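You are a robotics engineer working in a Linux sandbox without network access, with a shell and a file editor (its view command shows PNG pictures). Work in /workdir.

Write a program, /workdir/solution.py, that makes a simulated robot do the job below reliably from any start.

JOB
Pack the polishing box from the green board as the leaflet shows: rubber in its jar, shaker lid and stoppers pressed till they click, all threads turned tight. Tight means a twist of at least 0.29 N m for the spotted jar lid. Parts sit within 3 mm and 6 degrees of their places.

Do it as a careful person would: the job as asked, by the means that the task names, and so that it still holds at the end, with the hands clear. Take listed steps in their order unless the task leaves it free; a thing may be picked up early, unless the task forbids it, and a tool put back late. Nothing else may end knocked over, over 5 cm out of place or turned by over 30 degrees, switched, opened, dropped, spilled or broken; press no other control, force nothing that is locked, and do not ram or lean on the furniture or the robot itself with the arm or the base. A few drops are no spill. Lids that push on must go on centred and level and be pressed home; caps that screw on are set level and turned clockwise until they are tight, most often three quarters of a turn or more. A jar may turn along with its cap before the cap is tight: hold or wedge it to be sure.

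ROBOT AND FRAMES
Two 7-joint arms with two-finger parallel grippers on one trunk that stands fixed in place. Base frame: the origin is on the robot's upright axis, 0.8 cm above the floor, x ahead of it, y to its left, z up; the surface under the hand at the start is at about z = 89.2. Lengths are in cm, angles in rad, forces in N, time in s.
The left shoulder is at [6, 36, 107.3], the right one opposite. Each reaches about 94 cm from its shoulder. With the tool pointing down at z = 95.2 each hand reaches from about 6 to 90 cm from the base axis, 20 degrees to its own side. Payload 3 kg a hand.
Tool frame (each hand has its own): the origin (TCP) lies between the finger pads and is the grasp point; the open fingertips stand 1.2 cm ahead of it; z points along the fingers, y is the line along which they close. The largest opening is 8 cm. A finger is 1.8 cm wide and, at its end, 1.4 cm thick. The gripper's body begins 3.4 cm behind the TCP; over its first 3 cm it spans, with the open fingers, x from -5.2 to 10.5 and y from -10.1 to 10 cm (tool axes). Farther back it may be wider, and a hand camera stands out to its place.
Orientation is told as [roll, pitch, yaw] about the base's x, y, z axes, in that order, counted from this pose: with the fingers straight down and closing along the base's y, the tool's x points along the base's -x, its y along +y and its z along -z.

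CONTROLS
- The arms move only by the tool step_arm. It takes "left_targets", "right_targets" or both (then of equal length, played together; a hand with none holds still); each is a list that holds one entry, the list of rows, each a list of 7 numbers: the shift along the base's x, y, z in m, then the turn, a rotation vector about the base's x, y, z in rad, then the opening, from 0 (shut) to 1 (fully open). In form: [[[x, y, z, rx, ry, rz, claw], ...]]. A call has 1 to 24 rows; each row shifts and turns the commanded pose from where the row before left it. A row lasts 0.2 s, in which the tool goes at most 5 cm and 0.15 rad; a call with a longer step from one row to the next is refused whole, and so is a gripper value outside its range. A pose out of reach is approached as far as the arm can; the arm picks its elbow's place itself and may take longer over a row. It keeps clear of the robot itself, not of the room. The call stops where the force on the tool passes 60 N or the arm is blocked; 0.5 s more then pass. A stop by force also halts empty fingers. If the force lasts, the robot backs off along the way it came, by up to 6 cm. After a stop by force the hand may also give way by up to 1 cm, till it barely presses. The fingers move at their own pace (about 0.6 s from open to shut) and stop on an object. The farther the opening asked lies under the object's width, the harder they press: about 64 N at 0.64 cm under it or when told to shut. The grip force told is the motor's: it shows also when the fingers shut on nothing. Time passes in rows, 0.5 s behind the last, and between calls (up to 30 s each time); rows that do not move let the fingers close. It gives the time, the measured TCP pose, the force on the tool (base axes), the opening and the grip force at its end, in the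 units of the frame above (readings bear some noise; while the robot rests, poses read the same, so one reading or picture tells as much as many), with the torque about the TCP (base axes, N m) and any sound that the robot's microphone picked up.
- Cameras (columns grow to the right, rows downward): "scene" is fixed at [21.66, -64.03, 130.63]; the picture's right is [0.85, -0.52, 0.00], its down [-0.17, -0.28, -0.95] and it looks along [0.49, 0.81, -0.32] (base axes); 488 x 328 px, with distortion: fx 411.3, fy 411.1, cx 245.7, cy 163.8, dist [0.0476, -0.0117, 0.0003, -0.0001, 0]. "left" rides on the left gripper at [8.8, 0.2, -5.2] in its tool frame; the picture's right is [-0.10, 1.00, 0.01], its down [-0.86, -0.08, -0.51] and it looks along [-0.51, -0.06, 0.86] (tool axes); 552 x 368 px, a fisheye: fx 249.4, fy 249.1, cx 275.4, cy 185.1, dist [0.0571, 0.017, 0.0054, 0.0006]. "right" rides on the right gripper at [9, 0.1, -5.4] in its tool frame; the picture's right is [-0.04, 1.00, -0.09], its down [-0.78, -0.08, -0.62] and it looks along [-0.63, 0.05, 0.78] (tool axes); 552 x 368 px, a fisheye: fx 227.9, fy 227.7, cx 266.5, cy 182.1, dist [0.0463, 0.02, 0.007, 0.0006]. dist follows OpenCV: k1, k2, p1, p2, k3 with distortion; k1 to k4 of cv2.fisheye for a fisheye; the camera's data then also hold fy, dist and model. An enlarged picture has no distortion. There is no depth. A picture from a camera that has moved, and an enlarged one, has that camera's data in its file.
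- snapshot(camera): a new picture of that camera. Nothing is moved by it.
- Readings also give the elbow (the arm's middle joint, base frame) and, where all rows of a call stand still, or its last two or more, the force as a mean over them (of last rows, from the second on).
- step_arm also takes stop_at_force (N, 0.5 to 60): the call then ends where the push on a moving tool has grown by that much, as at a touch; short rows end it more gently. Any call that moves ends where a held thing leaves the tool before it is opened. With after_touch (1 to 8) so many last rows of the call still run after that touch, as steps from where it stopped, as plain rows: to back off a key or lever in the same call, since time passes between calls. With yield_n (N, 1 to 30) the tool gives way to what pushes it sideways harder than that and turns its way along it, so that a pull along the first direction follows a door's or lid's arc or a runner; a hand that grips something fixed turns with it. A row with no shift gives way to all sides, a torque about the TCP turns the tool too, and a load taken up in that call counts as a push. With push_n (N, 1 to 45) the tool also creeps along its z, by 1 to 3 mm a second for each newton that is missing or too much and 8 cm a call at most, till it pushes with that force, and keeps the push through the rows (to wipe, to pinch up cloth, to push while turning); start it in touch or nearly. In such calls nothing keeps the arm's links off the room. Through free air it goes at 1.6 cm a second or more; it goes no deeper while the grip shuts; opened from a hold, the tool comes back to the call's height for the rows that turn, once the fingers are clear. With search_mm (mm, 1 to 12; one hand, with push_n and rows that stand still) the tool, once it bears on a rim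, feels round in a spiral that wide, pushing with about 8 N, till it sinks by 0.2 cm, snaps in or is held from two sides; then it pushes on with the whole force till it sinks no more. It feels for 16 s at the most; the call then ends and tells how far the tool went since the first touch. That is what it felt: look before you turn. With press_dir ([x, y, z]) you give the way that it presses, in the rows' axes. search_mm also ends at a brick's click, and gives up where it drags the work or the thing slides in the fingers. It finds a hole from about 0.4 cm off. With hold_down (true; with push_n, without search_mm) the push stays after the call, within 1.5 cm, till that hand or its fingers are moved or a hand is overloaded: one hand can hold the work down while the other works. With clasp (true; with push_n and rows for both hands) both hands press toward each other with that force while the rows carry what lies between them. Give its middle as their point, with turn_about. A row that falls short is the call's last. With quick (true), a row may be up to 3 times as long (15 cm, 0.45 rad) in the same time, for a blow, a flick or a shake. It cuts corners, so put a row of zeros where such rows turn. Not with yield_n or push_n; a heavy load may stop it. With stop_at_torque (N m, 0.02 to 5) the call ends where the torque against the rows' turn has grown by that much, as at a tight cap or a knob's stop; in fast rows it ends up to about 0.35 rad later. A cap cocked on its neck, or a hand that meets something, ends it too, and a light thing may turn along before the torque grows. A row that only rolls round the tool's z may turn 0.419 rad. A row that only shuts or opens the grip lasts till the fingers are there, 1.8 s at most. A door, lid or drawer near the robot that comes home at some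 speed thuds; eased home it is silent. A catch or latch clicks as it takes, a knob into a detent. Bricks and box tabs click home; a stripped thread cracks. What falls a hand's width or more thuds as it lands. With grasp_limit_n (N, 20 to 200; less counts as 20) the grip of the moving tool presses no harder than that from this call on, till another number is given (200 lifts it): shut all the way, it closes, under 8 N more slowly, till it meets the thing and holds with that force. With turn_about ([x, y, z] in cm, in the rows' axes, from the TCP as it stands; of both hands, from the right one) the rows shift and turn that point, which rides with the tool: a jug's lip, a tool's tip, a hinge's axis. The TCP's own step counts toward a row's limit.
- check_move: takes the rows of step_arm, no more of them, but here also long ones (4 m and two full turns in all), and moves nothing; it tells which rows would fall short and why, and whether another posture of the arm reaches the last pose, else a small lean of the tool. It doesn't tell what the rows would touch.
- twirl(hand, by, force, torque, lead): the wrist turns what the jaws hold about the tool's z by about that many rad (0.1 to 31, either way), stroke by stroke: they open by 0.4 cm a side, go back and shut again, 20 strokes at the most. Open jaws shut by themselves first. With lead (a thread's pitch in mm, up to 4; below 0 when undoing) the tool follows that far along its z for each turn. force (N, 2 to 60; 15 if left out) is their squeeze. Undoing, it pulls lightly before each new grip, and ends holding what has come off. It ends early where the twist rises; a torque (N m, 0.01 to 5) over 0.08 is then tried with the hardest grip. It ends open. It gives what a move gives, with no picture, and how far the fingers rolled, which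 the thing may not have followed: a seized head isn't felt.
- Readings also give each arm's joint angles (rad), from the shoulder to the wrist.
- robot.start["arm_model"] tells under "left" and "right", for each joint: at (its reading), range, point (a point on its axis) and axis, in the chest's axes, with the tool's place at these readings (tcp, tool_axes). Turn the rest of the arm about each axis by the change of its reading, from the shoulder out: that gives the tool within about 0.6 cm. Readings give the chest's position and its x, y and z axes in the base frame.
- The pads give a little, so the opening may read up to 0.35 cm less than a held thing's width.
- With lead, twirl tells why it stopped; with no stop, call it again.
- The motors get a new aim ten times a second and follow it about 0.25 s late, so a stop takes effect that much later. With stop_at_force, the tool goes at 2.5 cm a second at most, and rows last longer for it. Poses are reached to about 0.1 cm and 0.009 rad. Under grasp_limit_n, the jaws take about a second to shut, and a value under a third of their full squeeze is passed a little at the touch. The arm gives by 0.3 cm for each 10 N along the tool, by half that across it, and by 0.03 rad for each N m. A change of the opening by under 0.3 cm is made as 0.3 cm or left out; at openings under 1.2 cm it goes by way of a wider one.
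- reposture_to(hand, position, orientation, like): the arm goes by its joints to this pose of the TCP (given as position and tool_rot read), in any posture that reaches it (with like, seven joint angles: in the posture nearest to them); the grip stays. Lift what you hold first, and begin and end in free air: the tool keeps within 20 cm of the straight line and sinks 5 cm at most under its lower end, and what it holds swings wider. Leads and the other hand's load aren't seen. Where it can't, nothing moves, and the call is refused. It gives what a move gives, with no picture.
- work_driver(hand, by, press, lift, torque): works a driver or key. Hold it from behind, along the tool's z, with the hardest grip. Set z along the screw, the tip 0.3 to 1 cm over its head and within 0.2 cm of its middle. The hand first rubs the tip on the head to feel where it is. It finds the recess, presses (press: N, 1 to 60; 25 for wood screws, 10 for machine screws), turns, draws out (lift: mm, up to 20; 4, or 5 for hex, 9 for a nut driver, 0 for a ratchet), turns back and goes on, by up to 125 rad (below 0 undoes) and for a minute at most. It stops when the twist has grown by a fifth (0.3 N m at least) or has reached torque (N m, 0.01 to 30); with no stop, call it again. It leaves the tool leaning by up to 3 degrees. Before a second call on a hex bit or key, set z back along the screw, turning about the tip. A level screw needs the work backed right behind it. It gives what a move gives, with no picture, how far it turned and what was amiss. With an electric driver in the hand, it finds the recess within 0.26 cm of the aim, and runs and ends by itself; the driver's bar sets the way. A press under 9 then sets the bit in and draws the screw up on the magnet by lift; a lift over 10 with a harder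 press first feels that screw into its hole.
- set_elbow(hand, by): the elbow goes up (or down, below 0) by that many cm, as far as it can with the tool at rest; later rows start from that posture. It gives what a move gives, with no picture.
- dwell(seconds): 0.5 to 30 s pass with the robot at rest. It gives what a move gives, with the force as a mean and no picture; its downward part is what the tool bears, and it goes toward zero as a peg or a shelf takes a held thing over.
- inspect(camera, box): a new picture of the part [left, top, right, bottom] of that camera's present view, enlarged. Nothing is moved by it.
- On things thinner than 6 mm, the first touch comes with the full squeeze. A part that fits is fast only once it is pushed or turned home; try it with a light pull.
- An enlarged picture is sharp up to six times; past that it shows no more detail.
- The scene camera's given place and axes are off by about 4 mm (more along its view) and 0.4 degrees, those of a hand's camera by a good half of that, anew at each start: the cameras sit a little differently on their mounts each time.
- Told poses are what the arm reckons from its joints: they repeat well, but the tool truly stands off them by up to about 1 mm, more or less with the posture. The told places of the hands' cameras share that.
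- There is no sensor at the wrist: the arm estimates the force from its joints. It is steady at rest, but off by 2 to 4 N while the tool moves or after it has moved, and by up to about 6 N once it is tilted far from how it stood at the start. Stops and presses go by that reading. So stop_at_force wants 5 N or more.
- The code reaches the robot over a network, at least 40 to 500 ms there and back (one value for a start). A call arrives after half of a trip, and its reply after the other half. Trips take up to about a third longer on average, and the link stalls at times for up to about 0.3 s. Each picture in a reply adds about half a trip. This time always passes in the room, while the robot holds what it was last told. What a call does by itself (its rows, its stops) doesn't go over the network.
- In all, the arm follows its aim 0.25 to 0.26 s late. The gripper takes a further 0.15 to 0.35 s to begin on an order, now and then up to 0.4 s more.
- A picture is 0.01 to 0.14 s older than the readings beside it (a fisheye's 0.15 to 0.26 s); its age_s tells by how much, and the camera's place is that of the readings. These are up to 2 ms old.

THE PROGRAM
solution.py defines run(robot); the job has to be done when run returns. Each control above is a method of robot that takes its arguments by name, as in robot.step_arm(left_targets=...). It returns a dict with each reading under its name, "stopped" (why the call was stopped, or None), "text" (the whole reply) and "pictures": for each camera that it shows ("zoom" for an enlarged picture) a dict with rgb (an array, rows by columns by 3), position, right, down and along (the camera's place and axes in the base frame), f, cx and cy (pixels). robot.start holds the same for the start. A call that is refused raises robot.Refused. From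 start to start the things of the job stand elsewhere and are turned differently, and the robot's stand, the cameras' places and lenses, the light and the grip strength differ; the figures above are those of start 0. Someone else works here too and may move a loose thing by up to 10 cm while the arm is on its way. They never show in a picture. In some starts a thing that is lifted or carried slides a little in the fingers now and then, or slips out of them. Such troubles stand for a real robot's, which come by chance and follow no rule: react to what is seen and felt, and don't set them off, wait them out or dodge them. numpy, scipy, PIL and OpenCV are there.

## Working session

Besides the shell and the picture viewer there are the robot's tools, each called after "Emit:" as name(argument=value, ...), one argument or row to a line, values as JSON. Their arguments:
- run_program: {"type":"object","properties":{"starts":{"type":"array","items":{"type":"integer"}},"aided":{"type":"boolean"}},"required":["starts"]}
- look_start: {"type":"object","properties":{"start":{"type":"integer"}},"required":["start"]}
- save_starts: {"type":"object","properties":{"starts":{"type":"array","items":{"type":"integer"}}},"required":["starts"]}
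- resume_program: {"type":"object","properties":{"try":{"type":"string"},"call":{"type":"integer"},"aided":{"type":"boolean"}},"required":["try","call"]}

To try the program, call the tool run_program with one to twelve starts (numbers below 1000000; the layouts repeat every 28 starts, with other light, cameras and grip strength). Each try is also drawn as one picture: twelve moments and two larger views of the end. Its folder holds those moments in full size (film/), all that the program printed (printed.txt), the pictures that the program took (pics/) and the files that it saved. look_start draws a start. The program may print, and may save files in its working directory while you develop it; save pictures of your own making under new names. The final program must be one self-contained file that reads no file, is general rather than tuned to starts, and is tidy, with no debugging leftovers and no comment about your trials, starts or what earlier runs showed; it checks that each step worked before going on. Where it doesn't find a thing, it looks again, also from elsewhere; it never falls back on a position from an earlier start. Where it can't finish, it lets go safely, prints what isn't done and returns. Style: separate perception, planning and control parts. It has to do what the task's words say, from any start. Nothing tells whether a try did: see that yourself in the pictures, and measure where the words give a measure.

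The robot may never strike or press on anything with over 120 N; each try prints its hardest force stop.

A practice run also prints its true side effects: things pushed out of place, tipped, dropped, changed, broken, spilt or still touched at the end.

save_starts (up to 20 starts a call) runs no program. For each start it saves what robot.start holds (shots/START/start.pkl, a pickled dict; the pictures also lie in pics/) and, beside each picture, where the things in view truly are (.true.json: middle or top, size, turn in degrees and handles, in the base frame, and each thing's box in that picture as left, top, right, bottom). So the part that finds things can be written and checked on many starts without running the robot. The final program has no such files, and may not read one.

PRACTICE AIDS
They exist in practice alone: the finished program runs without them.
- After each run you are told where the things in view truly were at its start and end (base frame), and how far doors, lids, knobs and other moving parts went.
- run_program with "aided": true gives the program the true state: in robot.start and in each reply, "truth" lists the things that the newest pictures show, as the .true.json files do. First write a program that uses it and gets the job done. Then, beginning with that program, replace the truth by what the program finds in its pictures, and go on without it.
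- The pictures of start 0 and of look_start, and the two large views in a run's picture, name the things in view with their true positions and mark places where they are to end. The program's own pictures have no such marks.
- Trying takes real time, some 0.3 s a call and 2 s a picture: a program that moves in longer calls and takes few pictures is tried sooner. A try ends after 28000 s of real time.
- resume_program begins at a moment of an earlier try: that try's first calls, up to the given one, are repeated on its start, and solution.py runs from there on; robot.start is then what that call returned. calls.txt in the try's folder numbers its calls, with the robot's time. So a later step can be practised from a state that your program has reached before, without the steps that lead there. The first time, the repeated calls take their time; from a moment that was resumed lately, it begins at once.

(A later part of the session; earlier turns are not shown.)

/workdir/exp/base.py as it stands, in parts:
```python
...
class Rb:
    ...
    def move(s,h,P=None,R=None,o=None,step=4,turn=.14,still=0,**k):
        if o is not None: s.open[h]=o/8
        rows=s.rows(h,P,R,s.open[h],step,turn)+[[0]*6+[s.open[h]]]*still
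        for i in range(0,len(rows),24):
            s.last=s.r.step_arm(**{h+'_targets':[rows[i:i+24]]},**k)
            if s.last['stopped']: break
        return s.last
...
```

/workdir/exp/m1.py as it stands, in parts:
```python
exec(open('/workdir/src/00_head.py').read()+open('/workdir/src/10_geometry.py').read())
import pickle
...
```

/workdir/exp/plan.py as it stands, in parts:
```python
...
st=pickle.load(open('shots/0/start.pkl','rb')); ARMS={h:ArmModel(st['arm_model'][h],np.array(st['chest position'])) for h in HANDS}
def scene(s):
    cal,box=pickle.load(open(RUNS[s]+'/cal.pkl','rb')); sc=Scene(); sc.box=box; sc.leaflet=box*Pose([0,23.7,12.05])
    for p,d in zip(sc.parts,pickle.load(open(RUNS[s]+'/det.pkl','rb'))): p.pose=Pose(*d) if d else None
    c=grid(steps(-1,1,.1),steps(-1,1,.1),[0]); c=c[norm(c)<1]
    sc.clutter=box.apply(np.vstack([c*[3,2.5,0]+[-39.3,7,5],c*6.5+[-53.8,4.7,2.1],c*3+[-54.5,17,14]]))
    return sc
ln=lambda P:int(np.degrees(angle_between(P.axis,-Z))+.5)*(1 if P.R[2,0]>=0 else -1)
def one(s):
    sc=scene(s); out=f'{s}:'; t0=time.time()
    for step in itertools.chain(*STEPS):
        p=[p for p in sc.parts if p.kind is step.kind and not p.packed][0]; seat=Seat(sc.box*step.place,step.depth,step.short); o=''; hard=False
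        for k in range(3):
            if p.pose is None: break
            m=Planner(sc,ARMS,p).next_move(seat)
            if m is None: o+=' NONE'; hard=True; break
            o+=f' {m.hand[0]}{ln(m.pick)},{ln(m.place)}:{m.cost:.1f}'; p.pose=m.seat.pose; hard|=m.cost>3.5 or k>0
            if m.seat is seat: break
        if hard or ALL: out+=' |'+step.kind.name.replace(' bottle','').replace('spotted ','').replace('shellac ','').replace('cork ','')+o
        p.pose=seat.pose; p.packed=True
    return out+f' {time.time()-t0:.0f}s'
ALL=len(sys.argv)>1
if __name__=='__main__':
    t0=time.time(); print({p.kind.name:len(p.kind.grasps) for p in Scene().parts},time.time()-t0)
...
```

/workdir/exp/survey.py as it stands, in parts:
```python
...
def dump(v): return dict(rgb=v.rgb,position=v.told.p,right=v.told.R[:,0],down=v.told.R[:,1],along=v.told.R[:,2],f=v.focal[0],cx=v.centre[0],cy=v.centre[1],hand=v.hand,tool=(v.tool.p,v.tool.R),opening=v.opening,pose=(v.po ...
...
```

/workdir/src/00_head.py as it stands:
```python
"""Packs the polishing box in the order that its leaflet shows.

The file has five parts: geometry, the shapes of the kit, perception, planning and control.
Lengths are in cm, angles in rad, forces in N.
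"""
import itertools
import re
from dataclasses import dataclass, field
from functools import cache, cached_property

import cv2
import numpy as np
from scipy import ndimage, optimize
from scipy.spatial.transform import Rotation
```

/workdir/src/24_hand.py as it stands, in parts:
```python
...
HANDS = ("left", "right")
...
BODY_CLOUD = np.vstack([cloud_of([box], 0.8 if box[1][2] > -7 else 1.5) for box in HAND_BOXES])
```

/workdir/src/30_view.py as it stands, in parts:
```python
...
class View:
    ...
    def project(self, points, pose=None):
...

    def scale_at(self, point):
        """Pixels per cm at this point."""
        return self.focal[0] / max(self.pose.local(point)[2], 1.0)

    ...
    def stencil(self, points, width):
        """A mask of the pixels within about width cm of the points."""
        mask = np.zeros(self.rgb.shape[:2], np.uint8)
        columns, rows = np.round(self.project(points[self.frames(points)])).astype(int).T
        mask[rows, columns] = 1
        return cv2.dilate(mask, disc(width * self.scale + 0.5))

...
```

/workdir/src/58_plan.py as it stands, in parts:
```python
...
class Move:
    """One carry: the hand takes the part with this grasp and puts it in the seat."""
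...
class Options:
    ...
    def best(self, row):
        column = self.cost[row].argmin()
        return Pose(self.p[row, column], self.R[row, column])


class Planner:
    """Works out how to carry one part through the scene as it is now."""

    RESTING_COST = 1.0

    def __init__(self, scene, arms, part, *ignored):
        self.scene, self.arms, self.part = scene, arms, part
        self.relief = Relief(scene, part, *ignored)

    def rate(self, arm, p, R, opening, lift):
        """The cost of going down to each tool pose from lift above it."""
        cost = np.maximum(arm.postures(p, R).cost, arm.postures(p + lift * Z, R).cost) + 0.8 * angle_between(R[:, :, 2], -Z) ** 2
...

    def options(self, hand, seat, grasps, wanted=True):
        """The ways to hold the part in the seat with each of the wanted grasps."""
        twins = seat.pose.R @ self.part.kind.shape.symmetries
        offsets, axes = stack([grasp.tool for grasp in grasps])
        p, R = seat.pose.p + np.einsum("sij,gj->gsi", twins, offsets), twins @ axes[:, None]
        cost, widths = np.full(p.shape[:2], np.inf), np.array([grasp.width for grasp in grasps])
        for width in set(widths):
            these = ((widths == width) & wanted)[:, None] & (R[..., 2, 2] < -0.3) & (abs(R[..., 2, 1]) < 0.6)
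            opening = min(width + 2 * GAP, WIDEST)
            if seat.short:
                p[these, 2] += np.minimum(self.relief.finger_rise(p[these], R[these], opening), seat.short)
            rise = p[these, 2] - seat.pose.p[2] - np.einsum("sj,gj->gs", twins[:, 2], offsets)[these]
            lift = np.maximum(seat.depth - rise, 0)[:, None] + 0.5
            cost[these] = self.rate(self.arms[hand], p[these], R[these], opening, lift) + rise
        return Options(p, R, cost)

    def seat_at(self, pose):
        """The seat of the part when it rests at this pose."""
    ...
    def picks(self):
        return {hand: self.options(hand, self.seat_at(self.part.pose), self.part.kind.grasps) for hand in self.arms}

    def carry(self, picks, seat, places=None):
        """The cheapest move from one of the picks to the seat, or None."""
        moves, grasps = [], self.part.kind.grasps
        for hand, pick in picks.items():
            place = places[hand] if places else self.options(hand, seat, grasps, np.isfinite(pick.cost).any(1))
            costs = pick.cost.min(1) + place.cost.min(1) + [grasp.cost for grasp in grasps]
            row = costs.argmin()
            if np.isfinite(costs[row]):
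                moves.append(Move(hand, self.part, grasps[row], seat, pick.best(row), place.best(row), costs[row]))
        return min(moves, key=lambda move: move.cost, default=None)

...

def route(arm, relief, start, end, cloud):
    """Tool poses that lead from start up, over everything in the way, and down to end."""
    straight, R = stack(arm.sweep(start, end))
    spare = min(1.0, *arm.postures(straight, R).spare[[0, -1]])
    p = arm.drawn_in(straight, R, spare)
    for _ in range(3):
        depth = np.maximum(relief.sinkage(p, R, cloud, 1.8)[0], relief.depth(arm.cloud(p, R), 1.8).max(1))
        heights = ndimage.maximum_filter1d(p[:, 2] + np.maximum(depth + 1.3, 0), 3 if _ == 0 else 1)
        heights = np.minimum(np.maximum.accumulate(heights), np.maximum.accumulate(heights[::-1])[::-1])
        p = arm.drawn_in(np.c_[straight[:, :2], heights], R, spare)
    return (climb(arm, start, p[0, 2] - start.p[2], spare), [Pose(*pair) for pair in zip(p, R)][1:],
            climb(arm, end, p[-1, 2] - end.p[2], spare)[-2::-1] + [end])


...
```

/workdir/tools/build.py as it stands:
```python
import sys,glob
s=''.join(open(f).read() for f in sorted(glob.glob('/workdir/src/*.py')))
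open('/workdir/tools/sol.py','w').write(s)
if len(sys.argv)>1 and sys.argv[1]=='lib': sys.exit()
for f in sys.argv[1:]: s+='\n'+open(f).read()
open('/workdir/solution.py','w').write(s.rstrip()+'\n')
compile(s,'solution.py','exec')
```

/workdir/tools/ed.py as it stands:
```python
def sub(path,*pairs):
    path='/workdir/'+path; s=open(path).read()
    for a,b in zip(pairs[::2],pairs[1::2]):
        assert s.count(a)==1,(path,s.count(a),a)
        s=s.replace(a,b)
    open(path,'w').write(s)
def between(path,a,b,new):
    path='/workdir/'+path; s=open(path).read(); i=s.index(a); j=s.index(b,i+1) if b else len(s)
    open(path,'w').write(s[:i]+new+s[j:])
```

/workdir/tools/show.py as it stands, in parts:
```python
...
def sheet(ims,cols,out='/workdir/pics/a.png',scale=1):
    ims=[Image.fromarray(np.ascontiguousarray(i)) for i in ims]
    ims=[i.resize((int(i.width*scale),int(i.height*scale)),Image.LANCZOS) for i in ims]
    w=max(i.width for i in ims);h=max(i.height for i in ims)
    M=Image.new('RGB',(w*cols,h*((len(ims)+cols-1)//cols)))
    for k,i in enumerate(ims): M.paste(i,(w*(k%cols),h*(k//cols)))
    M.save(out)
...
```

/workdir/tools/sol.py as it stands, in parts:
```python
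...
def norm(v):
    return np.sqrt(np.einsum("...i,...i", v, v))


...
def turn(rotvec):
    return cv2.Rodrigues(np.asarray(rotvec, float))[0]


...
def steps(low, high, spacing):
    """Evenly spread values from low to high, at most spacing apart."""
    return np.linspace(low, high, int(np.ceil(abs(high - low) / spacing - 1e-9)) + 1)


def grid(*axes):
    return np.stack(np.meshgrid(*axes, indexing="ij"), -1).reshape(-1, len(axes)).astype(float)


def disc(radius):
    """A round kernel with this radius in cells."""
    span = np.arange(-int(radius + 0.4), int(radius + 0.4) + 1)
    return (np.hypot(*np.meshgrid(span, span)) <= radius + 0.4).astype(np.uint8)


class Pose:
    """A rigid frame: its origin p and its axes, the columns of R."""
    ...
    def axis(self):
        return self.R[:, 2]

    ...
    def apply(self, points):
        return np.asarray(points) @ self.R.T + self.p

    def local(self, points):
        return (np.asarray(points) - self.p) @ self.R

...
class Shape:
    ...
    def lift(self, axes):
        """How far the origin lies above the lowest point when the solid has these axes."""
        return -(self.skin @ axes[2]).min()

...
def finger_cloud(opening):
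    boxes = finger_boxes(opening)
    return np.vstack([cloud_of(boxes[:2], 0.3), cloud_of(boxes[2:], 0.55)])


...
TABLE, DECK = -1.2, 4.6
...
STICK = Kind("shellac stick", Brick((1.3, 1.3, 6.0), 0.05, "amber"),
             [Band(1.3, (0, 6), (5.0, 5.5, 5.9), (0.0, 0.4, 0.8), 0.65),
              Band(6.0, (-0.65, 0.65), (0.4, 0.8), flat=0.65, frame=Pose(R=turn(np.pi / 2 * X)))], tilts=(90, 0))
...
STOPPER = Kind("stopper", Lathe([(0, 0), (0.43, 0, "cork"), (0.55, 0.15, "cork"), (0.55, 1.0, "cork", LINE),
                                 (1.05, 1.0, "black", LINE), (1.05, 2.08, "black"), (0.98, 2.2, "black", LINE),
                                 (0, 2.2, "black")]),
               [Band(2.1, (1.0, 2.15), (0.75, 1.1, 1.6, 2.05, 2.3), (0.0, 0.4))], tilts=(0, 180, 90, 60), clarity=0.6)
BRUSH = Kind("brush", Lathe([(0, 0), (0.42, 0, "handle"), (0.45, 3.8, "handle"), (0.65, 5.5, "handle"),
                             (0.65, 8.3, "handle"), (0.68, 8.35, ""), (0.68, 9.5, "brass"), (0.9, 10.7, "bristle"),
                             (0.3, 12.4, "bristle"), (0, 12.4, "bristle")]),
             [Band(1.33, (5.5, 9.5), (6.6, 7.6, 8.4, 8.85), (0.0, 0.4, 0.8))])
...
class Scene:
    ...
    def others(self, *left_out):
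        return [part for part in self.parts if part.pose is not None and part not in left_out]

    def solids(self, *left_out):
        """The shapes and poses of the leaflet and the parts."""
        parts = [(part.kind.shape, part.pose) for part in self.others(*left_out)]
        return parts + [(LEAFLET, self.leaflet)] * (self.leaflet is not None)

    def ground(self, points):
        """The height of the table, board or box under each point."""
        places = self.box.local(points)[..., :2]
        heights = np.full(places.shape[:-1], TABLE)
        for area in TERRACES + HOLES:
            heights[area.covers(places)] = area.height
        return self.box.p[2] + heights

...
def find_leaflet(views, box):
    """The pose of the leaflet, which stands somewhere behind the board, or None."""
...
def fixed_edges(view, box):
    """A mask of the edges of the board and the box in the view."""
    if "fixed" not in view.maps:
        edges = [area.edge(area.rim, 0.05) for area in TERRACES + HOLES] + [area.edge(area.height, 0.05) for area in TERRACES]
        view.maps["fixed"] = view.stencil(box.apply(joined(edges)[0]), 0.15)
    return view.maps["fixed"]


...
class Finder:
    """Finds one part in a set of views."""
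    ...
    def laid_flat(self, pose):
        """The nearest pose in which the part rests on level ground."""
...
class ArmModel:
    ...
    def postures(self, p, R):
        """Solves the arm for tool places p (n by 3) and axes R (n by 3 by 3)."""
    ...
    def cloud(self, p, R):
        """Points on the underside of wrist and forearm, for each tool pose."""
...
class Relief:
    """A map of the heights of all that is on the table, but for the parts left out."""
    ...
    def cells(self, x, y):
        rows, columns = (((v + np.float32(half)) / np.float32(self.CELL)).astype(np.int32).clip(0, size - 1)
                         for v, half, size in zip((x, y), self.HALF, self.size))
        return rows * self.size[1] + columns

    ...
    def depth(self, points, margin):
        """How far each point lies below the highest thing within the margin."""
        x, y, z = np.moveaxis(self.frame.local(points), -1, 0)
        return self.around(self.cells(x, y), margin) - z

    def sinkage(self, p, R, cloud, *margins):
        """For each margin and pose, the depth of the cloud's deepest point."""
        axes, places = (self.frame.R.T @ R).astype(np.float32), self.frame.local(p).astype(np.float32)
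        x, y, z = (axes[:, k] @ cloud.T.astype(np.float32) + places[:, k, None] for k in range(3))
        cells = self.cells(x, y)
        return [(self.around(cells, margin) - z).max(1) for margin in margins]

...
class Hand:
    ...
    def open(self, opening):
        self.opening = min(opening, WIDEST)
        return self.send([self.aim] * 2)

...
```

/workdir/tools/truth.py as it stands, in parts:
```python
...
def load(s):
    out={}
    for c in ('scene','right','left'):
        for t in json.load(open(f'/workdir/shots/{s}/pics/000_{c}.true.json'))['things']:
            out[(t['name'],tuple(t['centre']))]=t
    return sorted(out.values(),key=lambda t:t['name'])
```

View /workdir/pics/a.png

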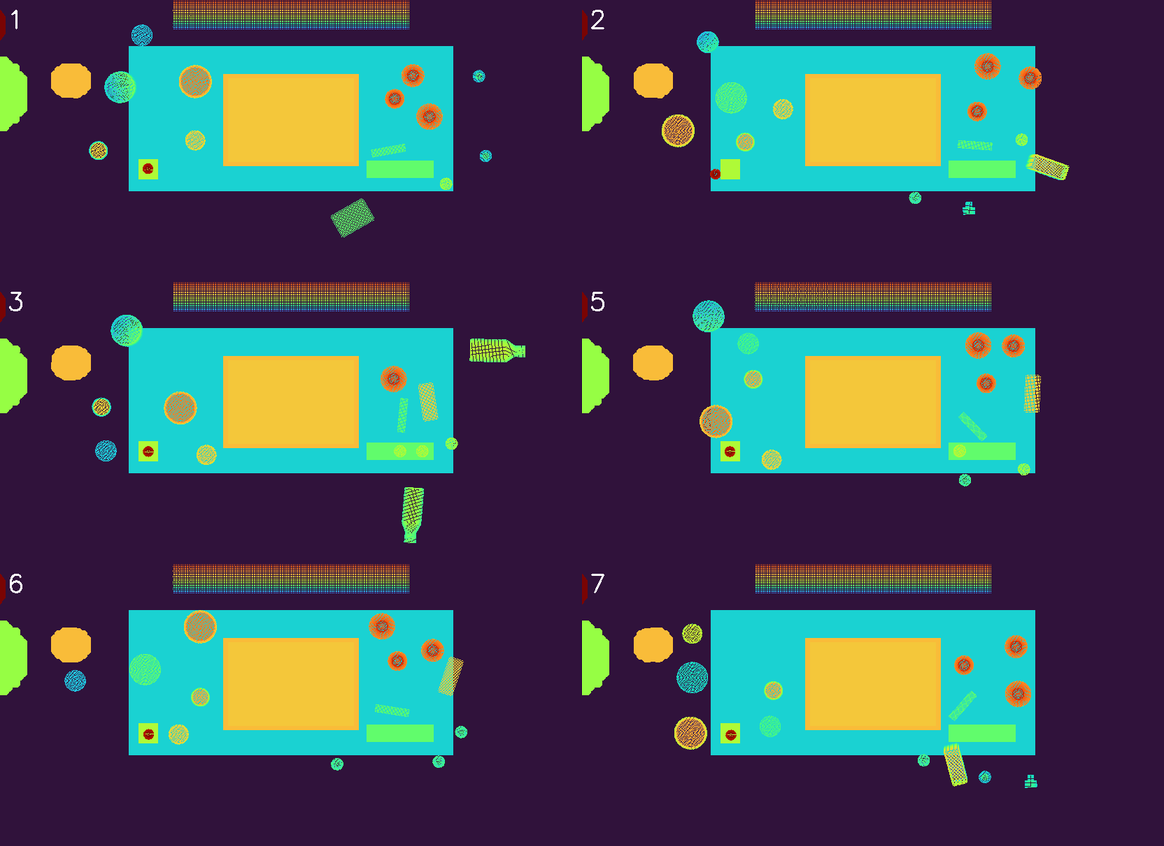

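```bash
cd /workdir && rm -f .gitignore && mkdir -p bak && cp -r src bak/src0 && export OMP_NUM_THREADS=1 OPENBLAS_NUM_THREADS=1; cat > /tmp/e.py <<'E'
import sys; sys.path.insert(0,'tools')
from ed import *
between('src/58_plan.py','    def carry(self, picks','def route(','''    def carries(self, picks, seat, places=None):
        """The cheapest move from the picks to the seat for each hand and grasp, best first."""
        moves, grasps = [], self.part.kind.grasps
        for hand, pick in picks.items():
            place = places[hand] if places else self.options(hand, seat, np.isfinite(pick.cost).any(1))
            costs = pick.cost.min(1) + place.cost.min(1) + [grasp.cost for grasp in grasps]
            moves += [Move(hand, self.part, grasps[row], seat, pick.best(row), place.best(row), costs[row])
                      for row in costs.argsort()[:12] if np.isfinite(costs[row])]
        return sorted(moves, key=lambda move: move.cost)

    def resting_poses(self, away_from=None):
        """Poses in which the part can rest on the roomiest bare spots of the board."""
        kind, shape = self.part.kind, self.part.kind.shape
        room = cv2.distanceTransform((self.relief.heights <= 0).astype(np.uint8), cv2.DIST_L2, 5).reshape(-1) * Relief.CELL
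        places = grid(steps(-25, 25, 1), steps(-9, 9, 1), [0])
        room, spots = room[self.relief.cells(*places.T[:2])], self.scene.box.apply(places)
        room -= 0.5 * np.maximum(np.min([norm(spots - arm.shoulder) for arm in self.arms.values()], 0) - 74, 0)
        if away_from is not None:
            room[norm(spots - away_from) < 18] = -np.inf
        for _ in range(4):
            spot = spots[room.argmax()]
            for rest in kind.rests:
                upright = isinstance(shape, Lathe) and abs(rest[2, 2]) > 0.99
                if rest[2, 2] < -0.5 or 0.1 < rest[2, 2] < 0.9 or (rest[2, 2] > 0.9 and kind in (BRUSH, STICK)):
                    continue
                for heading in [0] if upright else np.arange(12 if isinstance(shape, Lathe) else 6) * np.pi / 6:
                    pose = Pose(spot + shape.lift(rest) * Z, turn(heading * Z) @ rest)
                    skin = pose.apply(shape.skin[::7])
                    if self.relief.depth(skin, 0.9).max() < 0.05 and np.ptp(self.scene.ground(skin)) < 0.05:
                        yield pose
            room[norm(spots - spot) < 7] = -np.inf

    def tipped(self, pose):
        """The seat from which a lying stopper, let go with its cork still raised, falls into this pose."""
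        axes = turn(0.39 * np.cross(pose.axis, Z)) @ pose.R
        shape = self.part.kind.shape
        return self.seat_at(Pose(pose.p + (shape.lift(axes) - shape.lift(pose.R)) * Z, axes))

    def can_pick(self):
        return min(pick.cost.min() for pick in self.picks.values()) < self.AWKWARD

    def moves(self, seat):
        """Moves to the seat or, where that is awkward, to a resting place on the way; best first."""
        places = {hand: self.options(hand, seat) for hand in self.arms}
        moves = self.carries(self.picks, seat, places)
        if moves and moves[0].cost < self.AWKWARD + seat.short:
            return moves
        for pose in self.resting_poses():
            stop = self.seat_at(pose)
            upturned = self.part.kind is STOPPER and self.part.pose.axis[2] < -0.5 and abs(pose.axis[2]) < 0.1
            firsts = self.carries(self.picks, self.tipped(pose) if upturned else stop)[:3]
            if firsts:
                picks = {hand: self.options(hand, stop, np.isfinite(places[hand].cost).any(1)) for hand in self.arms}
                for second in self.carries(picks, seat, places)[:1]:
                    moves += [replace(first, cost=first.cost + second.cost + self.RESTING_COST) for first in firsts]
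        return sorted(moves, key=lambda move: move.cost)

    def removals(self, away_from):
        """Moves that set the part down well away from a point, best first."""
        poses = [pose for pose in self.resting_poses(away_from) if abs(pose.axis[2] - self.part.pose.axis[2]) < 0.5]
        return sorted((move for pose in poses for move in self.carries(self.picks, self.seat_at(pose))[:4]),
                      key=lambda move: move.cost)


def blockers(scene, arms, part):
    """A least set of loose parts that keep the hand from this one."""
    near = [other for other in scene.others(part) if not other.packed and norm(other.pose.p - part.pose.p) < 20]
    if not Planner(scene, arms, part, *near).can_pick():
        return []
    for other in sorted(near, key=lambda other: -norm(other.pose.p - part.pose.p)):
        rest = [each for each in near if each is not other]
        if Planner(scene, arms, part, *rest).can_pick():
            near = rest
    return near


def plan(scene, arms, part, seat):
    """Moves that bring the part nearer to its seat, if need be by clearing the way; best first."""
    planner = Planner(scene, arms, part)
    for blocker in [] if planner.can_pick() else blockers(scene, arms, part):
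        yield from Planner(scene, arms, blocker).removals(part.pose.p)
    yield from planner.moves(seat)


''')
sub('src/58_plan.py','RESTING_COST = 1.0','RESTING_COST, AWKWARD = 1.0, 3.5',
'''seat, grasps, wanted=True):
        """The ways to hold the part in the seat with each of the wanted grasps."""
        twins = seat.pose.R @ self.part.kind.shape.symmetries''','''seat, wanted=True):
        """The ways to hold the part in the seat with each of the wanted grasps."""
        grasps, twins = self.part.kind.grasps, seat.pose.R @ self.part.kind.shape.symmetries''',
'self.seat_at(self.part.pose), self.part.kind.grasps)','self.seat_at(self.part.pose))')
sub('src/00_head.py','dataclass, field','dataclass, replace')
between('exp/plan.py','        for k in range(3)','        if hard or','''        for k in range(6):
            if p.pose is None: break
            m=next(plan(sc,ARMS,p,seat),None)
            if m is None: o+=' NONE'; hard=True; break
            o+=f' {m.part.kind.name[:4]+">" if m.part is not p else ""}{m.hand[0]}{ln(m.pick)},{ln(m.place)}:{m.cost:.1f}'; m.part.pose=Finder(sc,m.part,[]).laid_flat(m.seat.pose); hard|=m.cost>3.5+seat.short or k>0
            if m.seat is seat: break
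''')
E
python3 /tmp/e.py; mv exp/plan.py exp/planx.py; python3 tools/build.py lib; timeout 570 python3 exp/planx.py
```

```text
{'spirit bottle': 109, 'oil bottle': 109, 'polish bottle': 103, 'spotted jar lid': 144, 'cork block': 450, 'shellac stick': 443, 'shaker': 75, 'jar': 66, 'shaker lid': 138, 'brush': 316, 'rubber': 69, 'stopper': 472} 1.2978732585906982
1: |stick NONE |block r-22,68:5.3 |stopper NONE |stopper NONE 9s
2: |stick r30,30:9.8 r45,-45:4.1 8s
3: |jar lid NONE |stick NONE 6s
4: |rubber l10,-8:9.3 l-23,68:5.6 |stick oil >r8,8:0.8 NONE |spirit NONE |stopper r0,0:5.4 r53,-38:3.4 |stopper NONE 11s
5: |stick oil >r8,8:0.8 NONE 8s
6: |stick oil >l-22,-23:1.2 NONE 6s
7: |stick NONE |stopper NONE |stopper l-23,68:4.0 10s
8: |stick poli>l-15,-15:1.0 stop>l0,0:1.4 l0,0:7.2 l-30,60:4.8 10s
9: |shaker lid NONE |stick oil >r7,8:0.8 r30,30:6.1 r45,-45:2.8 |stopper NONE |stopper NONE 10s
10: |stick spir>l7,8:0.8 l30,30:10.7 l38,-53:5.7 |block r-22,68:4.5 9s
11: |stick poli>l-7,-8:0.9 NONE 8s
12: |shaker l12,12:7.9 l-30,60:5.5 |shaker lid NONE |stick r-8,-8:7.5 r-23,68:3.3 |oil r12,8:4.0 r45,-45:2.0 11s
13: |jar lid NONE |shaker lid NONE |stick NONE 7s
14: |stick NONE |stopper NONE |stopper NONE 7s
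15: |shaker lid NONE |stick poli>l-15,-15:1.0 NONE |block r-22,68:4.3 8s
16: |jar lid NONE |stick NONE |stopper NONE 7s
17: |rubber NONE |stick poli>r7,8:0.8 NONE |block r-30,60:7.9 l0,0:1.5 11s
18: |stick oil >l0,0:0.8 poli>l-8,-8:1.0 r0,0:5.7 r53,-38:2.3 |stopper NONE 9s
19: |stick NONE 5s
21: |rubber NONE |stick NONE |stopper l0,0:5.7 r23,-68:3.7 8s
26: |stick NONE 6s
28: |stick stop>l0,0:1.1 r45,-45:4.5 |block r-22,68:4.5 10s
```

```bash
cd /workdir && export OMP_NUM_THREADS=1 OPENBLAS_NUM_THREADS=1; cat > /tmp/t.py <<'E'
import sys; sys.argv=sys.argv[:1]; sys.path.insert(0,'exp')
from planx import *
ims=[]
for s in sorted(RUNS):
    sc=scene(s); r=Relief(sc); h=cv2.dilate(r.heights,disc(1))[int((72+8)*8):int((72+38)*8),int((44-18)*8):int((44+15)*8)].T[::-1]
    im=cv2.applyColorMap((np.sqrt((h+1.2).clip(0)/14)*255).clip(0,255).astype(np.uint8),cv2.COLORMAP_TURBO)[...,::-1].copy()
    cv2.putText(im,str(s),(5,255),0,.8,(255,255,255),2); ims.append(im)
sheet(ims,6,'pics/a.png',.9)
for s,k in ((3,JAR_LID),(13,JAR_LID),(16,JAR_LID),(9,SHAKER_LID),(12,SHAKER_LID),(13,SHAKER_LID),(15,SHAKER_LID),(4,SPIRIT)):
    sc=scene(s); p=[p for p in sc.parts if p.kind is k][0]; pl=Planner(sc,ARMS,p)
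    seat=pl.seat_at(p.pose); o=''
    for h in HANDS:
        op=pl.picks[h]; P=ARMS[h].postures(op.p.reshape(-1,3),op.R.reshape(-1,3,3)); ok=np.isfinite(P.cost)&(op.R.reshape(-1,3,3)[:,2,2]<-.3)
        o+=f' {h} r={norm((p.pose.p-ARMS[h].shoulder)[:2]):.1f} spare {P.spare.max():.1f} reach {ok.sum()} free {np.isfinite(op.cost).sum()} {op.cost.min():.1f}'
    print(s,k.name,sc.box.local(p.pose.p).round(1),p.pose.axis.round(2),o)
E
python3 /tmp/t.py
```

```text
3 spotted jar lid [-29.3  12.8   0.3] [0.24 0.19 0.95]  left r=84.0 spare 9.3 reach 459 free 0 inf right r=100.5 spare -6.9 reach 0 free 0 inf
13 spotted jar lid [-33.9  -8.1  -0.5] [-0.  0. -1.]  left r=68.0 spare 24.3 reach 1408 free 0 inf right r=94.4 spare -1.3 reach 0 free 0 inf
16 spotted jar lid [-29.8  16.2  -0.5] [-0.  0.  1.]  left r=92.3 spare 1.1 reach 122 free 0 inf right r=91.2 spare 2.3 reach 180 free 0 inf
9 shaker lid [-32.4  17.2  -0.7] [-0.  0.  1.]  left r=90.2 spare 3.4 reach 237 free 0 inf right r=89.6 spare 3.9 reach 274 free 0 inf
12 shaker lid [-30.9  16.5  -0.7] [-0.  0.  1.]  left r=90.5 spare 2.9 reach 213 free 0 inf right r=95.7 spare -2.4 reach 0 free 0 inf
13 shaker lid [-25.9  17.2  -0.7] [-0.  0.  1.]  left r=90.8 spare 2.5 reach 190 free 0 inf right r=99.9 spare -6.5 reach 0 free 0 inf
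15 shaker lid [-30.3  16.8  -0.7] [-0.  0.  1.]  left r=92.7 spare 0.6 reach 78 free 0 inf right r=118.9 spare -25.3 reach 0 free 0 inf
4 spirit bottle [34.8 20.1  0.8] [ 0.87 -0.5  -0.  ]  left r=119.3 spare -29.0 reach 0 free 0 inf right r=92.1 spare 0.0 reach 0 free 0 inf
```

View /workdir/pics/a.png

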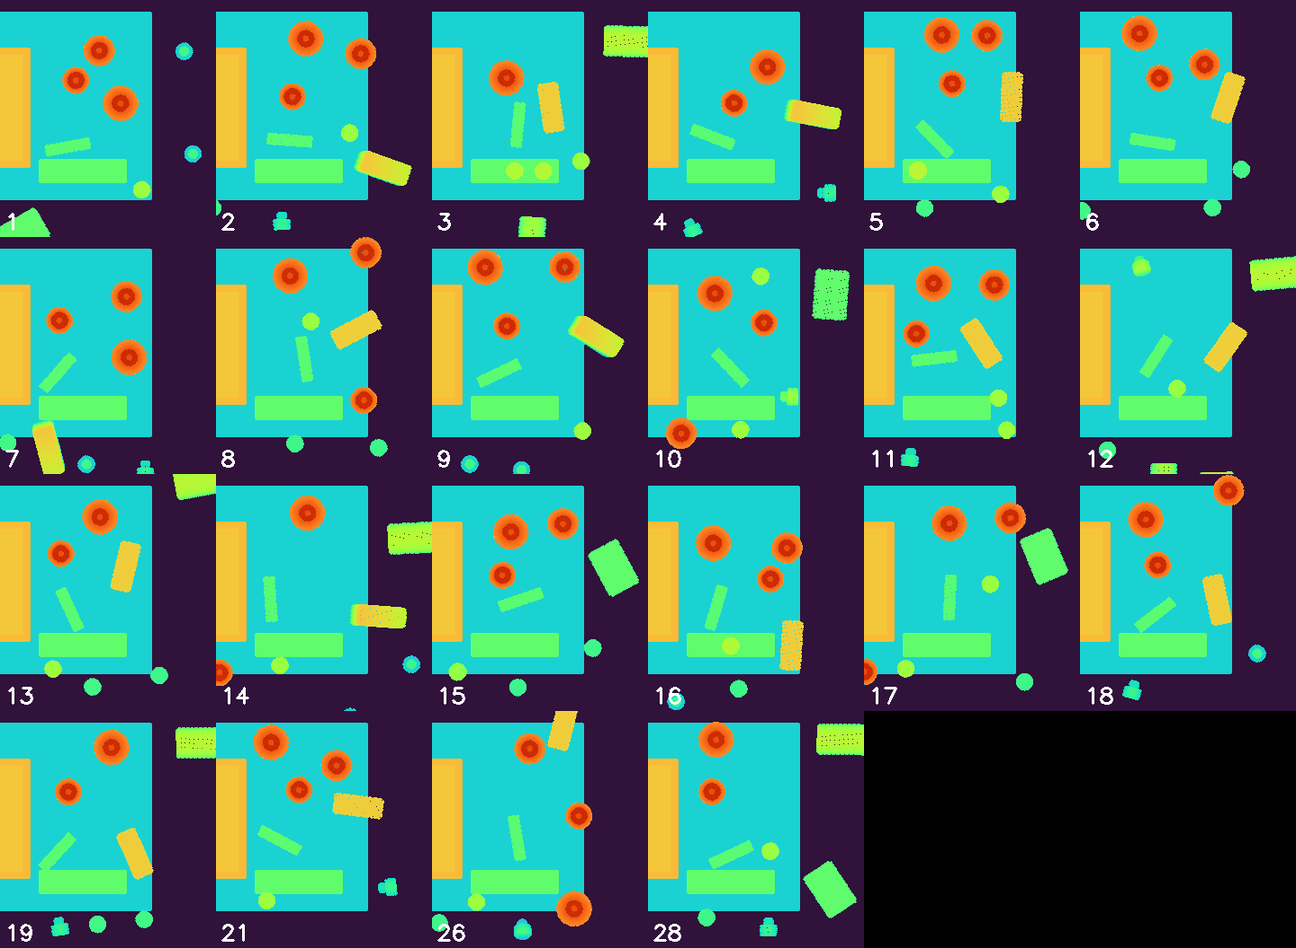

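```bash
cd /workdir && export OMP_NUM_THREADS=1 OPENBLAS_NUM_THREADS=1; cat > /tmp/t.py <<'E'
import sys; sys.argv=sys.argv[:1]; sys.path.insert(0,'exp')
from planx import *
ims=[]
for s,k in ((3,JAR_LID),(16,JAR_LID),(9,SHAKER_LID),(12,SHAKER_LID),(13,SHAKER_LID),(15,SHAKER_LID)):
    sc=scene(s); p=[p for p in sc.parts if p.kind is k][0]; pl=Planner(sc,ARMS,p); r=pl.relief
    h=cv2.dilate(Relief(sc).heights,disc(1))[int((72-50)*8):int((72-8)*8),int((44-14)*8):int((44+26)*8)].T[::-1]
    im=cv2.applyColorMap((np.sqrt((h+1.2).clip(0)/14)*255).clip(0,255).astype(np.uint8),cv2.COLORMAP_TURBO)[...,::-1].copy()
    cv2.putText(im,str(s),(5,25),0,.8,(255,255,255),2); ims.append(im)
    px=lambda q:tuple(np.round((sc.box.local(q)[:2]*[1,-1]+[50,26])*8).astype(int).tolist())
    for h in HANDS:
        cv2.line(im,px(p.pose.p),px(ARMS[h].shoulder),(255,255,255))
        op=pl.picks[h]; p_,R=op.p.reshape(-1,3),op.R.reshape(-1,3,3); P=ARMS[h].postures(p_+.5*Z,R); ok=np.isfinite(P.cost)&(R[:,2,2]<-.3)
        if not ok.any(): continue
        p_,R=p_[ok],R[ok]
        f=r.sinkage(p_,R,finger_cloud(k.bands[0].width+.6),.125)[0]+.1; b=r.sinkage(p_,R,BODY_CLOUD,.4)[0]+.3; a=r.depth(ARMS[h].cloud(p_,R),1.8).max(1)+.5
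        w=np.max([f,b,a],0); i=w.argmin(); T=Pose(p_[i],R[i]); d=r.depth(T.apply(BODY_CLOUD),.4)
        print(s,h,(f<0).sum(),(b<0).sum(),(a<0).sum(),'best',ln(T),f[i].round(2),b[i].round(2),a[i].round(2),BODY_CLOUD[d.argmax()].round(1),sc.box.local(T.apply(BODY_CLOUD[d.argmax()])).round(1))
sheet(ims,3,'pics/a.png',1)
E
python3 /tmp/t.py
```

```text
3 left 242 2 242 best 35 -0.68 0.55 0.25 [  2.1 -10.3  -3.4] [-36.5   5.1   4.7]
16 left 44 0 0 best -45 -0.16 3.02 6.63 [11.  -1.7 -4.7] [-30.2   4.7  -3.9]
16 right 63 0 16 best 45 -0.16 3.85 -0.05 [ -2.1 -10.3  -3.4] [-36.7   7.5   1.5]
9 left 77 0 30 best 38 -0.05 3.43 3.26 [ -2.1 -10.3  -3.4] [-40.7  10.    1.9]
9 right 90 0 60 best 45 -0.04 2.58 -2.09 [-2.1 -9.5 -5.4] [-40.8  10.2   2.7]
12 left 59 0 24 best -38 -0.08 1.59 -0.54 [11.  -1.7 -4.7] [-32.    4.6  -2.5]
13 left 36 0 0 best 38 0.8 3.37 3.44 [ 2.1 10.3 -3.4] [-16.3  20.8   4.5]
15 left 28 0 0 best 68 -0.15 7.12 7.13 [-2.1  7.1 -4. ] [-22.7  12.7  -0. ]
```

View /workdir/pics/a.png

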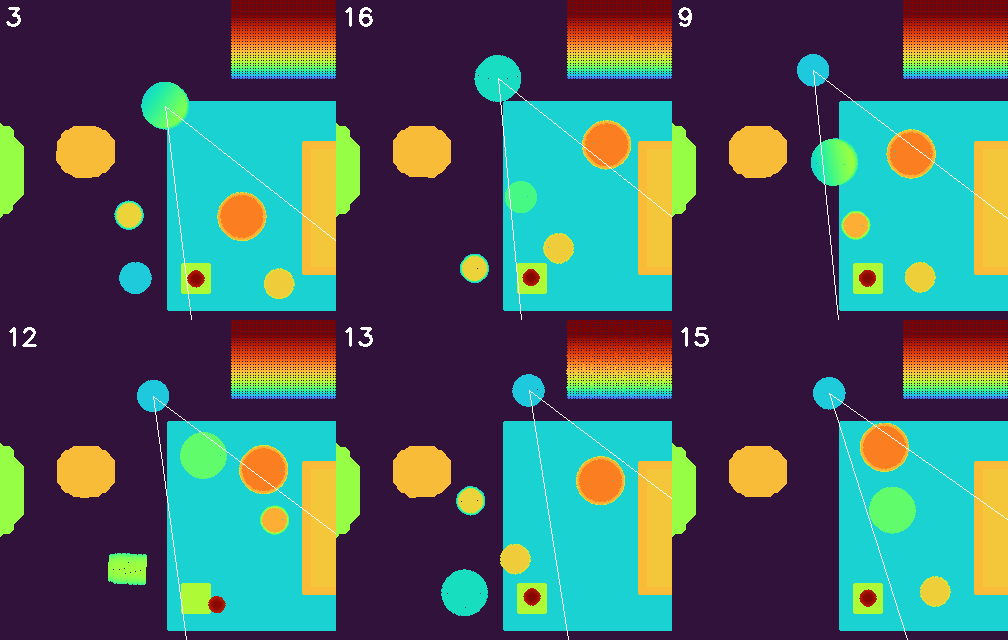

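```bash
cd /workdir && export OMP_NUM_THREADS=1 OPENBLAS_NUM_THREADS=1; ls exp runs | head -80; cat tools/truth.py; cat > /tmp/t.py <<'E'
import sys; sys.argv=sys.argv[:1]; sys.path.insert(0,'exp')
from planx import *
for s in (3,9,12,13,15,16):
    V,box,T=load(s)
    for t in T:
        if t['name'] not in NAMES and 'box' not in t['name'] and 'board' not in t['name']: print(s,t['name'],box.local(t['centre']).round(1),t['size'])
E
python3 /tmp/t.py
```

```text
exp:
base.py
cal0.pkl
col.pkl
col.py
dbg.py
det.py
e1.py
m1.py
m2.py
m3.py
m4.py
planx.py
survey.py
t1.py

runs:
003_start0
004_start0
006_start0
007_start0
008_start24
009_start24
010_start24
011_start24
012_start12
012_start4
013_start1
013_start10
013_start14
013_start16
013_start18
013_start2
013_start21
013_start26
013_start28
013_start3
013_start7
013_start9
014_start11
014_start13
014_start15
014_start17
014_start19
014_start5
014_start6
014_start8
import json,glob
def load(s):
    out={}
    for c in ('scene','right','left'):
        for t in json.load(open(f'/workdir/shots/{s}/pics/000_{c}.true.json'))['things']:
            out[(t['name'],tuple(t['centre']))]=t
    return sorted(out.values(),key=lambda t:t['name'])Traceback (most recent call last):
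  File "/tmp/t.py", line 6, in <module>
    if t['name'] not in NAMES and 'box' not in t['name'] and 'board' not in t['name']: print(s,t['name'],box.local(t['centre']).round(1),t['size'])
                                                                                                                                         ~^^^^^^^^
KeyError: 'size'
```

```bash
cd /workdir && export OMP_NUM_THREADS=1 OPENBLAS_NUM_THREADS=1; cat > /tmp/t.py <<'E'
import sys; sys.argv=sys.argv[:1]; sys.path.insert(0,'exp')
from planx import *
ims=[]
for s in (3,9,12,13,15,16):
    V,box,T=load(s); o=f'{s}'
    if s==3: print(T[0])
    for t in T:
        if t['name'] not in NAMES and 'box' not in t['name'] and 'board' not in t['name']: o+=f" {t['name'][:14]} {box.local(t['centre']).round(1)} {[v for k,v in t.items() if 'size' in k]}"
    print(o)
    if s in (12,15): ims+=[v.rgb for v in V if v.tag=='survey' and v.hand=='left']
sheet(ims,3,'pics/a.png',.8)
E
python3 /tmp/t.py; ls runs/014_start15/film | head -20
```

```text
{'name': 'stone polish bottle', 'centre': [66.4, -21.8, 96.8], 'size': [4.6, 4.6, 9.8], 'yaw': -93.0, 'tilt': 0, 'foot_top_z': [91.9, 101.7]}
3 checked polish [-39.4   7.1   1.1] [] polish dish [-51.5   5.    0.5] [[12.8, 12.5, 3.3]]
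9 checked polish [-39.2   7.2   1. ] [] polish dish [-50.7  -2.4   0.3] [[14.6, 14.2, 3.1]]
12 leaflet [-0.  25.7 12.1] [[42.0, 19.3, 26.5]] checked polish [-39.3   7.1   1.1] [] lid [-52.2  18.3  12.9] [[3.2, 3.2, 2.1]]
13 checked polish [-39.    7.4   1. ] [] polish dish [-51.4   4.    0.4] [[14.4, 14.0, 3.3]]
15 checked polish [-39.2   7.2   1. ] [] lid [-51.8  17.8  12.9] [[3.2, 3.2, 2.1]]
16 leaflet [ 0.1 25.6 12. ] [[42.0, 19.3, 26.5]] checked polish [-39.3   7.3   1. ] [] polish dish [-48.   -1.1   0.5] [[12.8, 12.5, 3.5]]
00_0s.png
01_6s.png
02_17s.png
03_22s.png
04_36s.png
05_46s.png
06_59s.png
07_64s.png
08_75s.png
09_82s.png
10_96s.png
11_97s.png
```

View /workdir/pics/a.png

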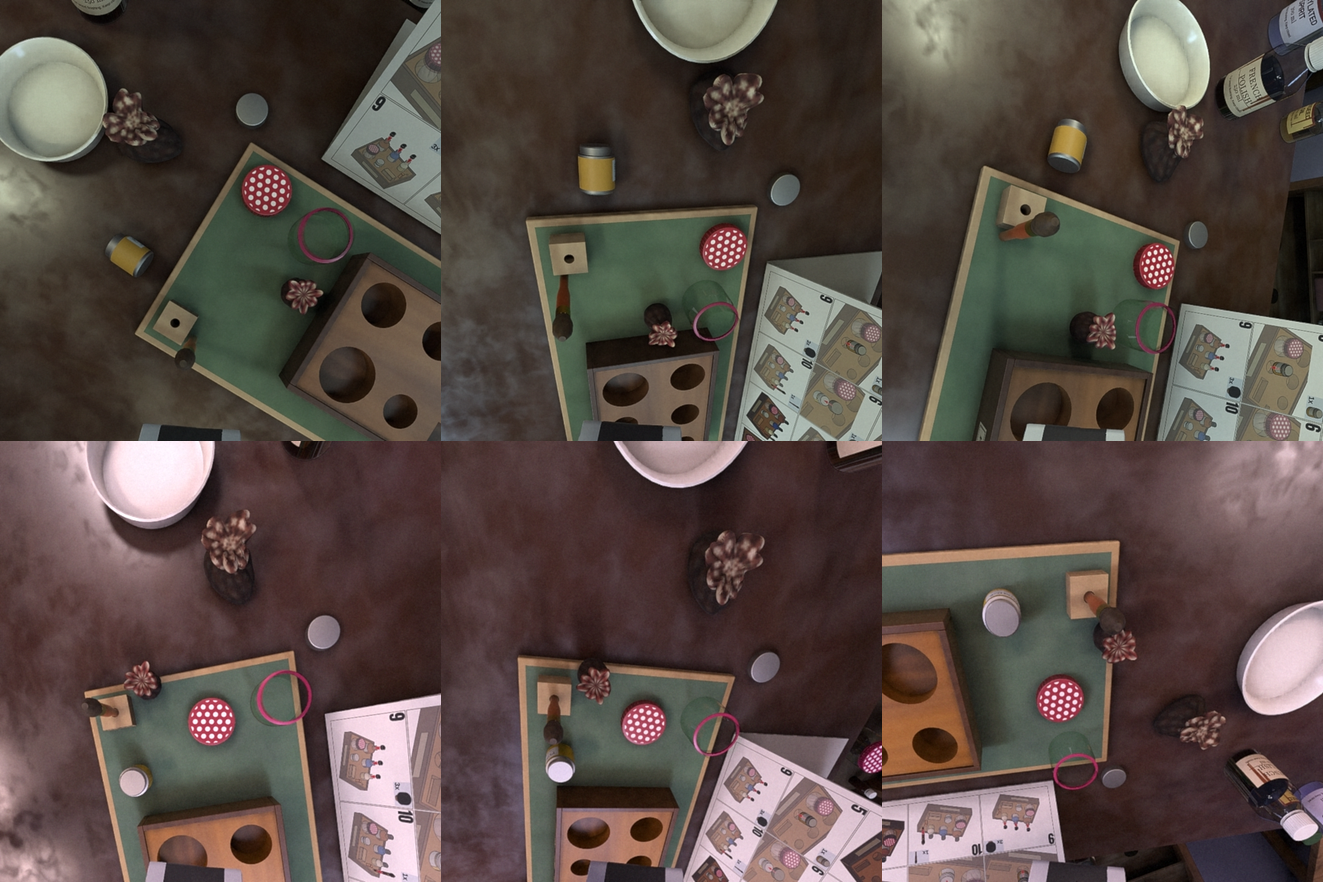

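```bash
cd /workdir && export OMP_NUM_THREADS=1 OPENBLAS_NUM_THREADS=1; cat > src/45_clutter.py <<'E'


def find_clutter(scene, views):
    """Points on things that are not of the kit, from views of one area out of several directions."""
    known = np.vstack([pose.apply(shape.skin) for shape, pose in scene.solids()])
    points = np.vstack([raised_points(scene, view, [other for other in views if other is not view], known) for view in views])
    points = points[KDTree(known[::3]).query(points, distance_upper_bound=1.5)[0] > 1.2]
    return points[KDTree(points).query_ball_point(points, 0.6, return_length=True) >= 25]


def raised_points(scene, view, others, known):
    """Points above the ground at which the other views show the same pattern as this one."""
    def local_mean(image):
        return cv2.blur(image, (7, 7))

    def pattern(source, warp):
        image = cv2.warpPerspective(np.log(cv2.blur(source.smooth[..., 0], (3, 3)) + 15), warp @ np.diag([2.0, 2.0, 1.0]),
                                    view.size // 2, flags=cv2.INTER_LINEAR | cv2.WARP_INVERSE_MAP)
        return image, local_mean(image), np.sqrt(np.maximum(local_mean(image ** 2) - local_mean(image) ** 2, 0) + 0.03 ** 2)

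    image, mean, spread = pattern(view, np.eye(3))
    heights = scene.box.p[2] + steps(TABLE, 16, 0.3)
    corners = grid([-1, 1], [-1, 1]) * 60 + view.size / 2
    agreement = np.ones((len(heights), *image.shape), np.float32)
    for (k, height), other in itertools.product(enumerate(heights), others):
        warp = cv2.getPerspectiveTransform(np.float32(corners), np.float32(other.project(view.cast(corners, height))))
        twin, twin_mean, twin_spread = pattern(other, warp)
        agreement[k] = np.minimum(agreement[k], (local_mean(image * twin) - mean * twin_mean) / (spread * twin_spread))
    explained = view.stencil(known, 0.7) | cv2.dilate(fixed_edges(view, scene.box), disc(0.5 * view.scale))
    rows, columns = np.nonzero(agreement.max(0) > np.maximum(agreement[:7].max(0) + 0.1, 0.72))
    free = explained[2 * rows, 2 * columns] == 0
    return view.cast(2 * np.c_[columns, rows], heights[agreement.argmax(0)[rows, columns]])[free]
E
cat > /tmp/e.py <<'E'
import sys; sys.path.insert(0,'tools')
from ed import *
sub('src/00_head.py','from scipy.spatial.transform','from scipy.spatial import KDTree\nfrom scipy.spatial.transform')
sub('src/30_view.py','    def scale_at(','''    def cast(self, pixels, heights):
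        """The points at these heights that the pixels of an enlarged picture show."""
        rays = np.c_[(pixels - self.centre) / self.focal, np.ones(len(pixels))] @ self.pose.R.T
        return self.pose.p + rays * ((heights - self.pose.p[2]) / rays[:, 2])[:, None]

    def scale_at(''')
E
python3 /tmp/e.py; python3 tools/build.py lib; cat > exp/clut.py <<'E'
import sys; sys.argv=sys.argv[:1]; sys.path.insert(0,'exp')
from planx import *
def go(s):
    V,box,T=load(s); sc=scene(s,False); t0=time.time(); sv=[v for v in V if v.tag=='survey']; sc.leaflet=find_leaflet(sv,box)
    C=np.vstack([find_clutter(sc,[v for v in sv if v.hand==h]) for h in HANDS]); pickle.dump((C,sc.leaflet),open(RUNS[s]+'/clut.pkl','wb')); sc.clutter=C
    h=cv2.dilate(Relief(sc).heights,disc(1))[int((72-62)*8):int((72+48)*8):3,int((44-24)*8):int((44+26)*8):3].T[::-1]
    im=cv2.applyColorMap((np.sqrt((h+1.2).clip(0)/14)*255).clip(0,255).astype(np.uint8),cv2.COLORMAP_TURBO)[...,::-1].copy()
    for q in box.local(C[::15]): cv2.circle(im,(int((q[0]+62)*8/3),int((26-q[1])*8/3)),0,(255,255,255))
    cv2.putText(im,f'{s} {time.time()-t0:.0f}s',(5,125),0,.6,(255,255,255),1); return im
if __name__=='__main__':
    from multiprocessing import Pool
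    with Pool(2) as P: sheet(P.map(go,sorted(RUNS)),4,'pics/a.png',1.1)
E
cat > /tmp/e.py <<'E'
import sys; sys.path.insert(0,'tools')
from ed import *
between('exp/planx.py','    c=grid(','    return sc',"    if clut: sc.clutter,sc.leaflet=pickle.load(open(RUNS[s]+'/clut.pkl','rb'))\n")
sub('exp/planx.py','def scene(s):','def scene(s,clut=True):')
E
python3 /tmp/e.py; python3 exp/clut.py
```

```text
(no output)
```

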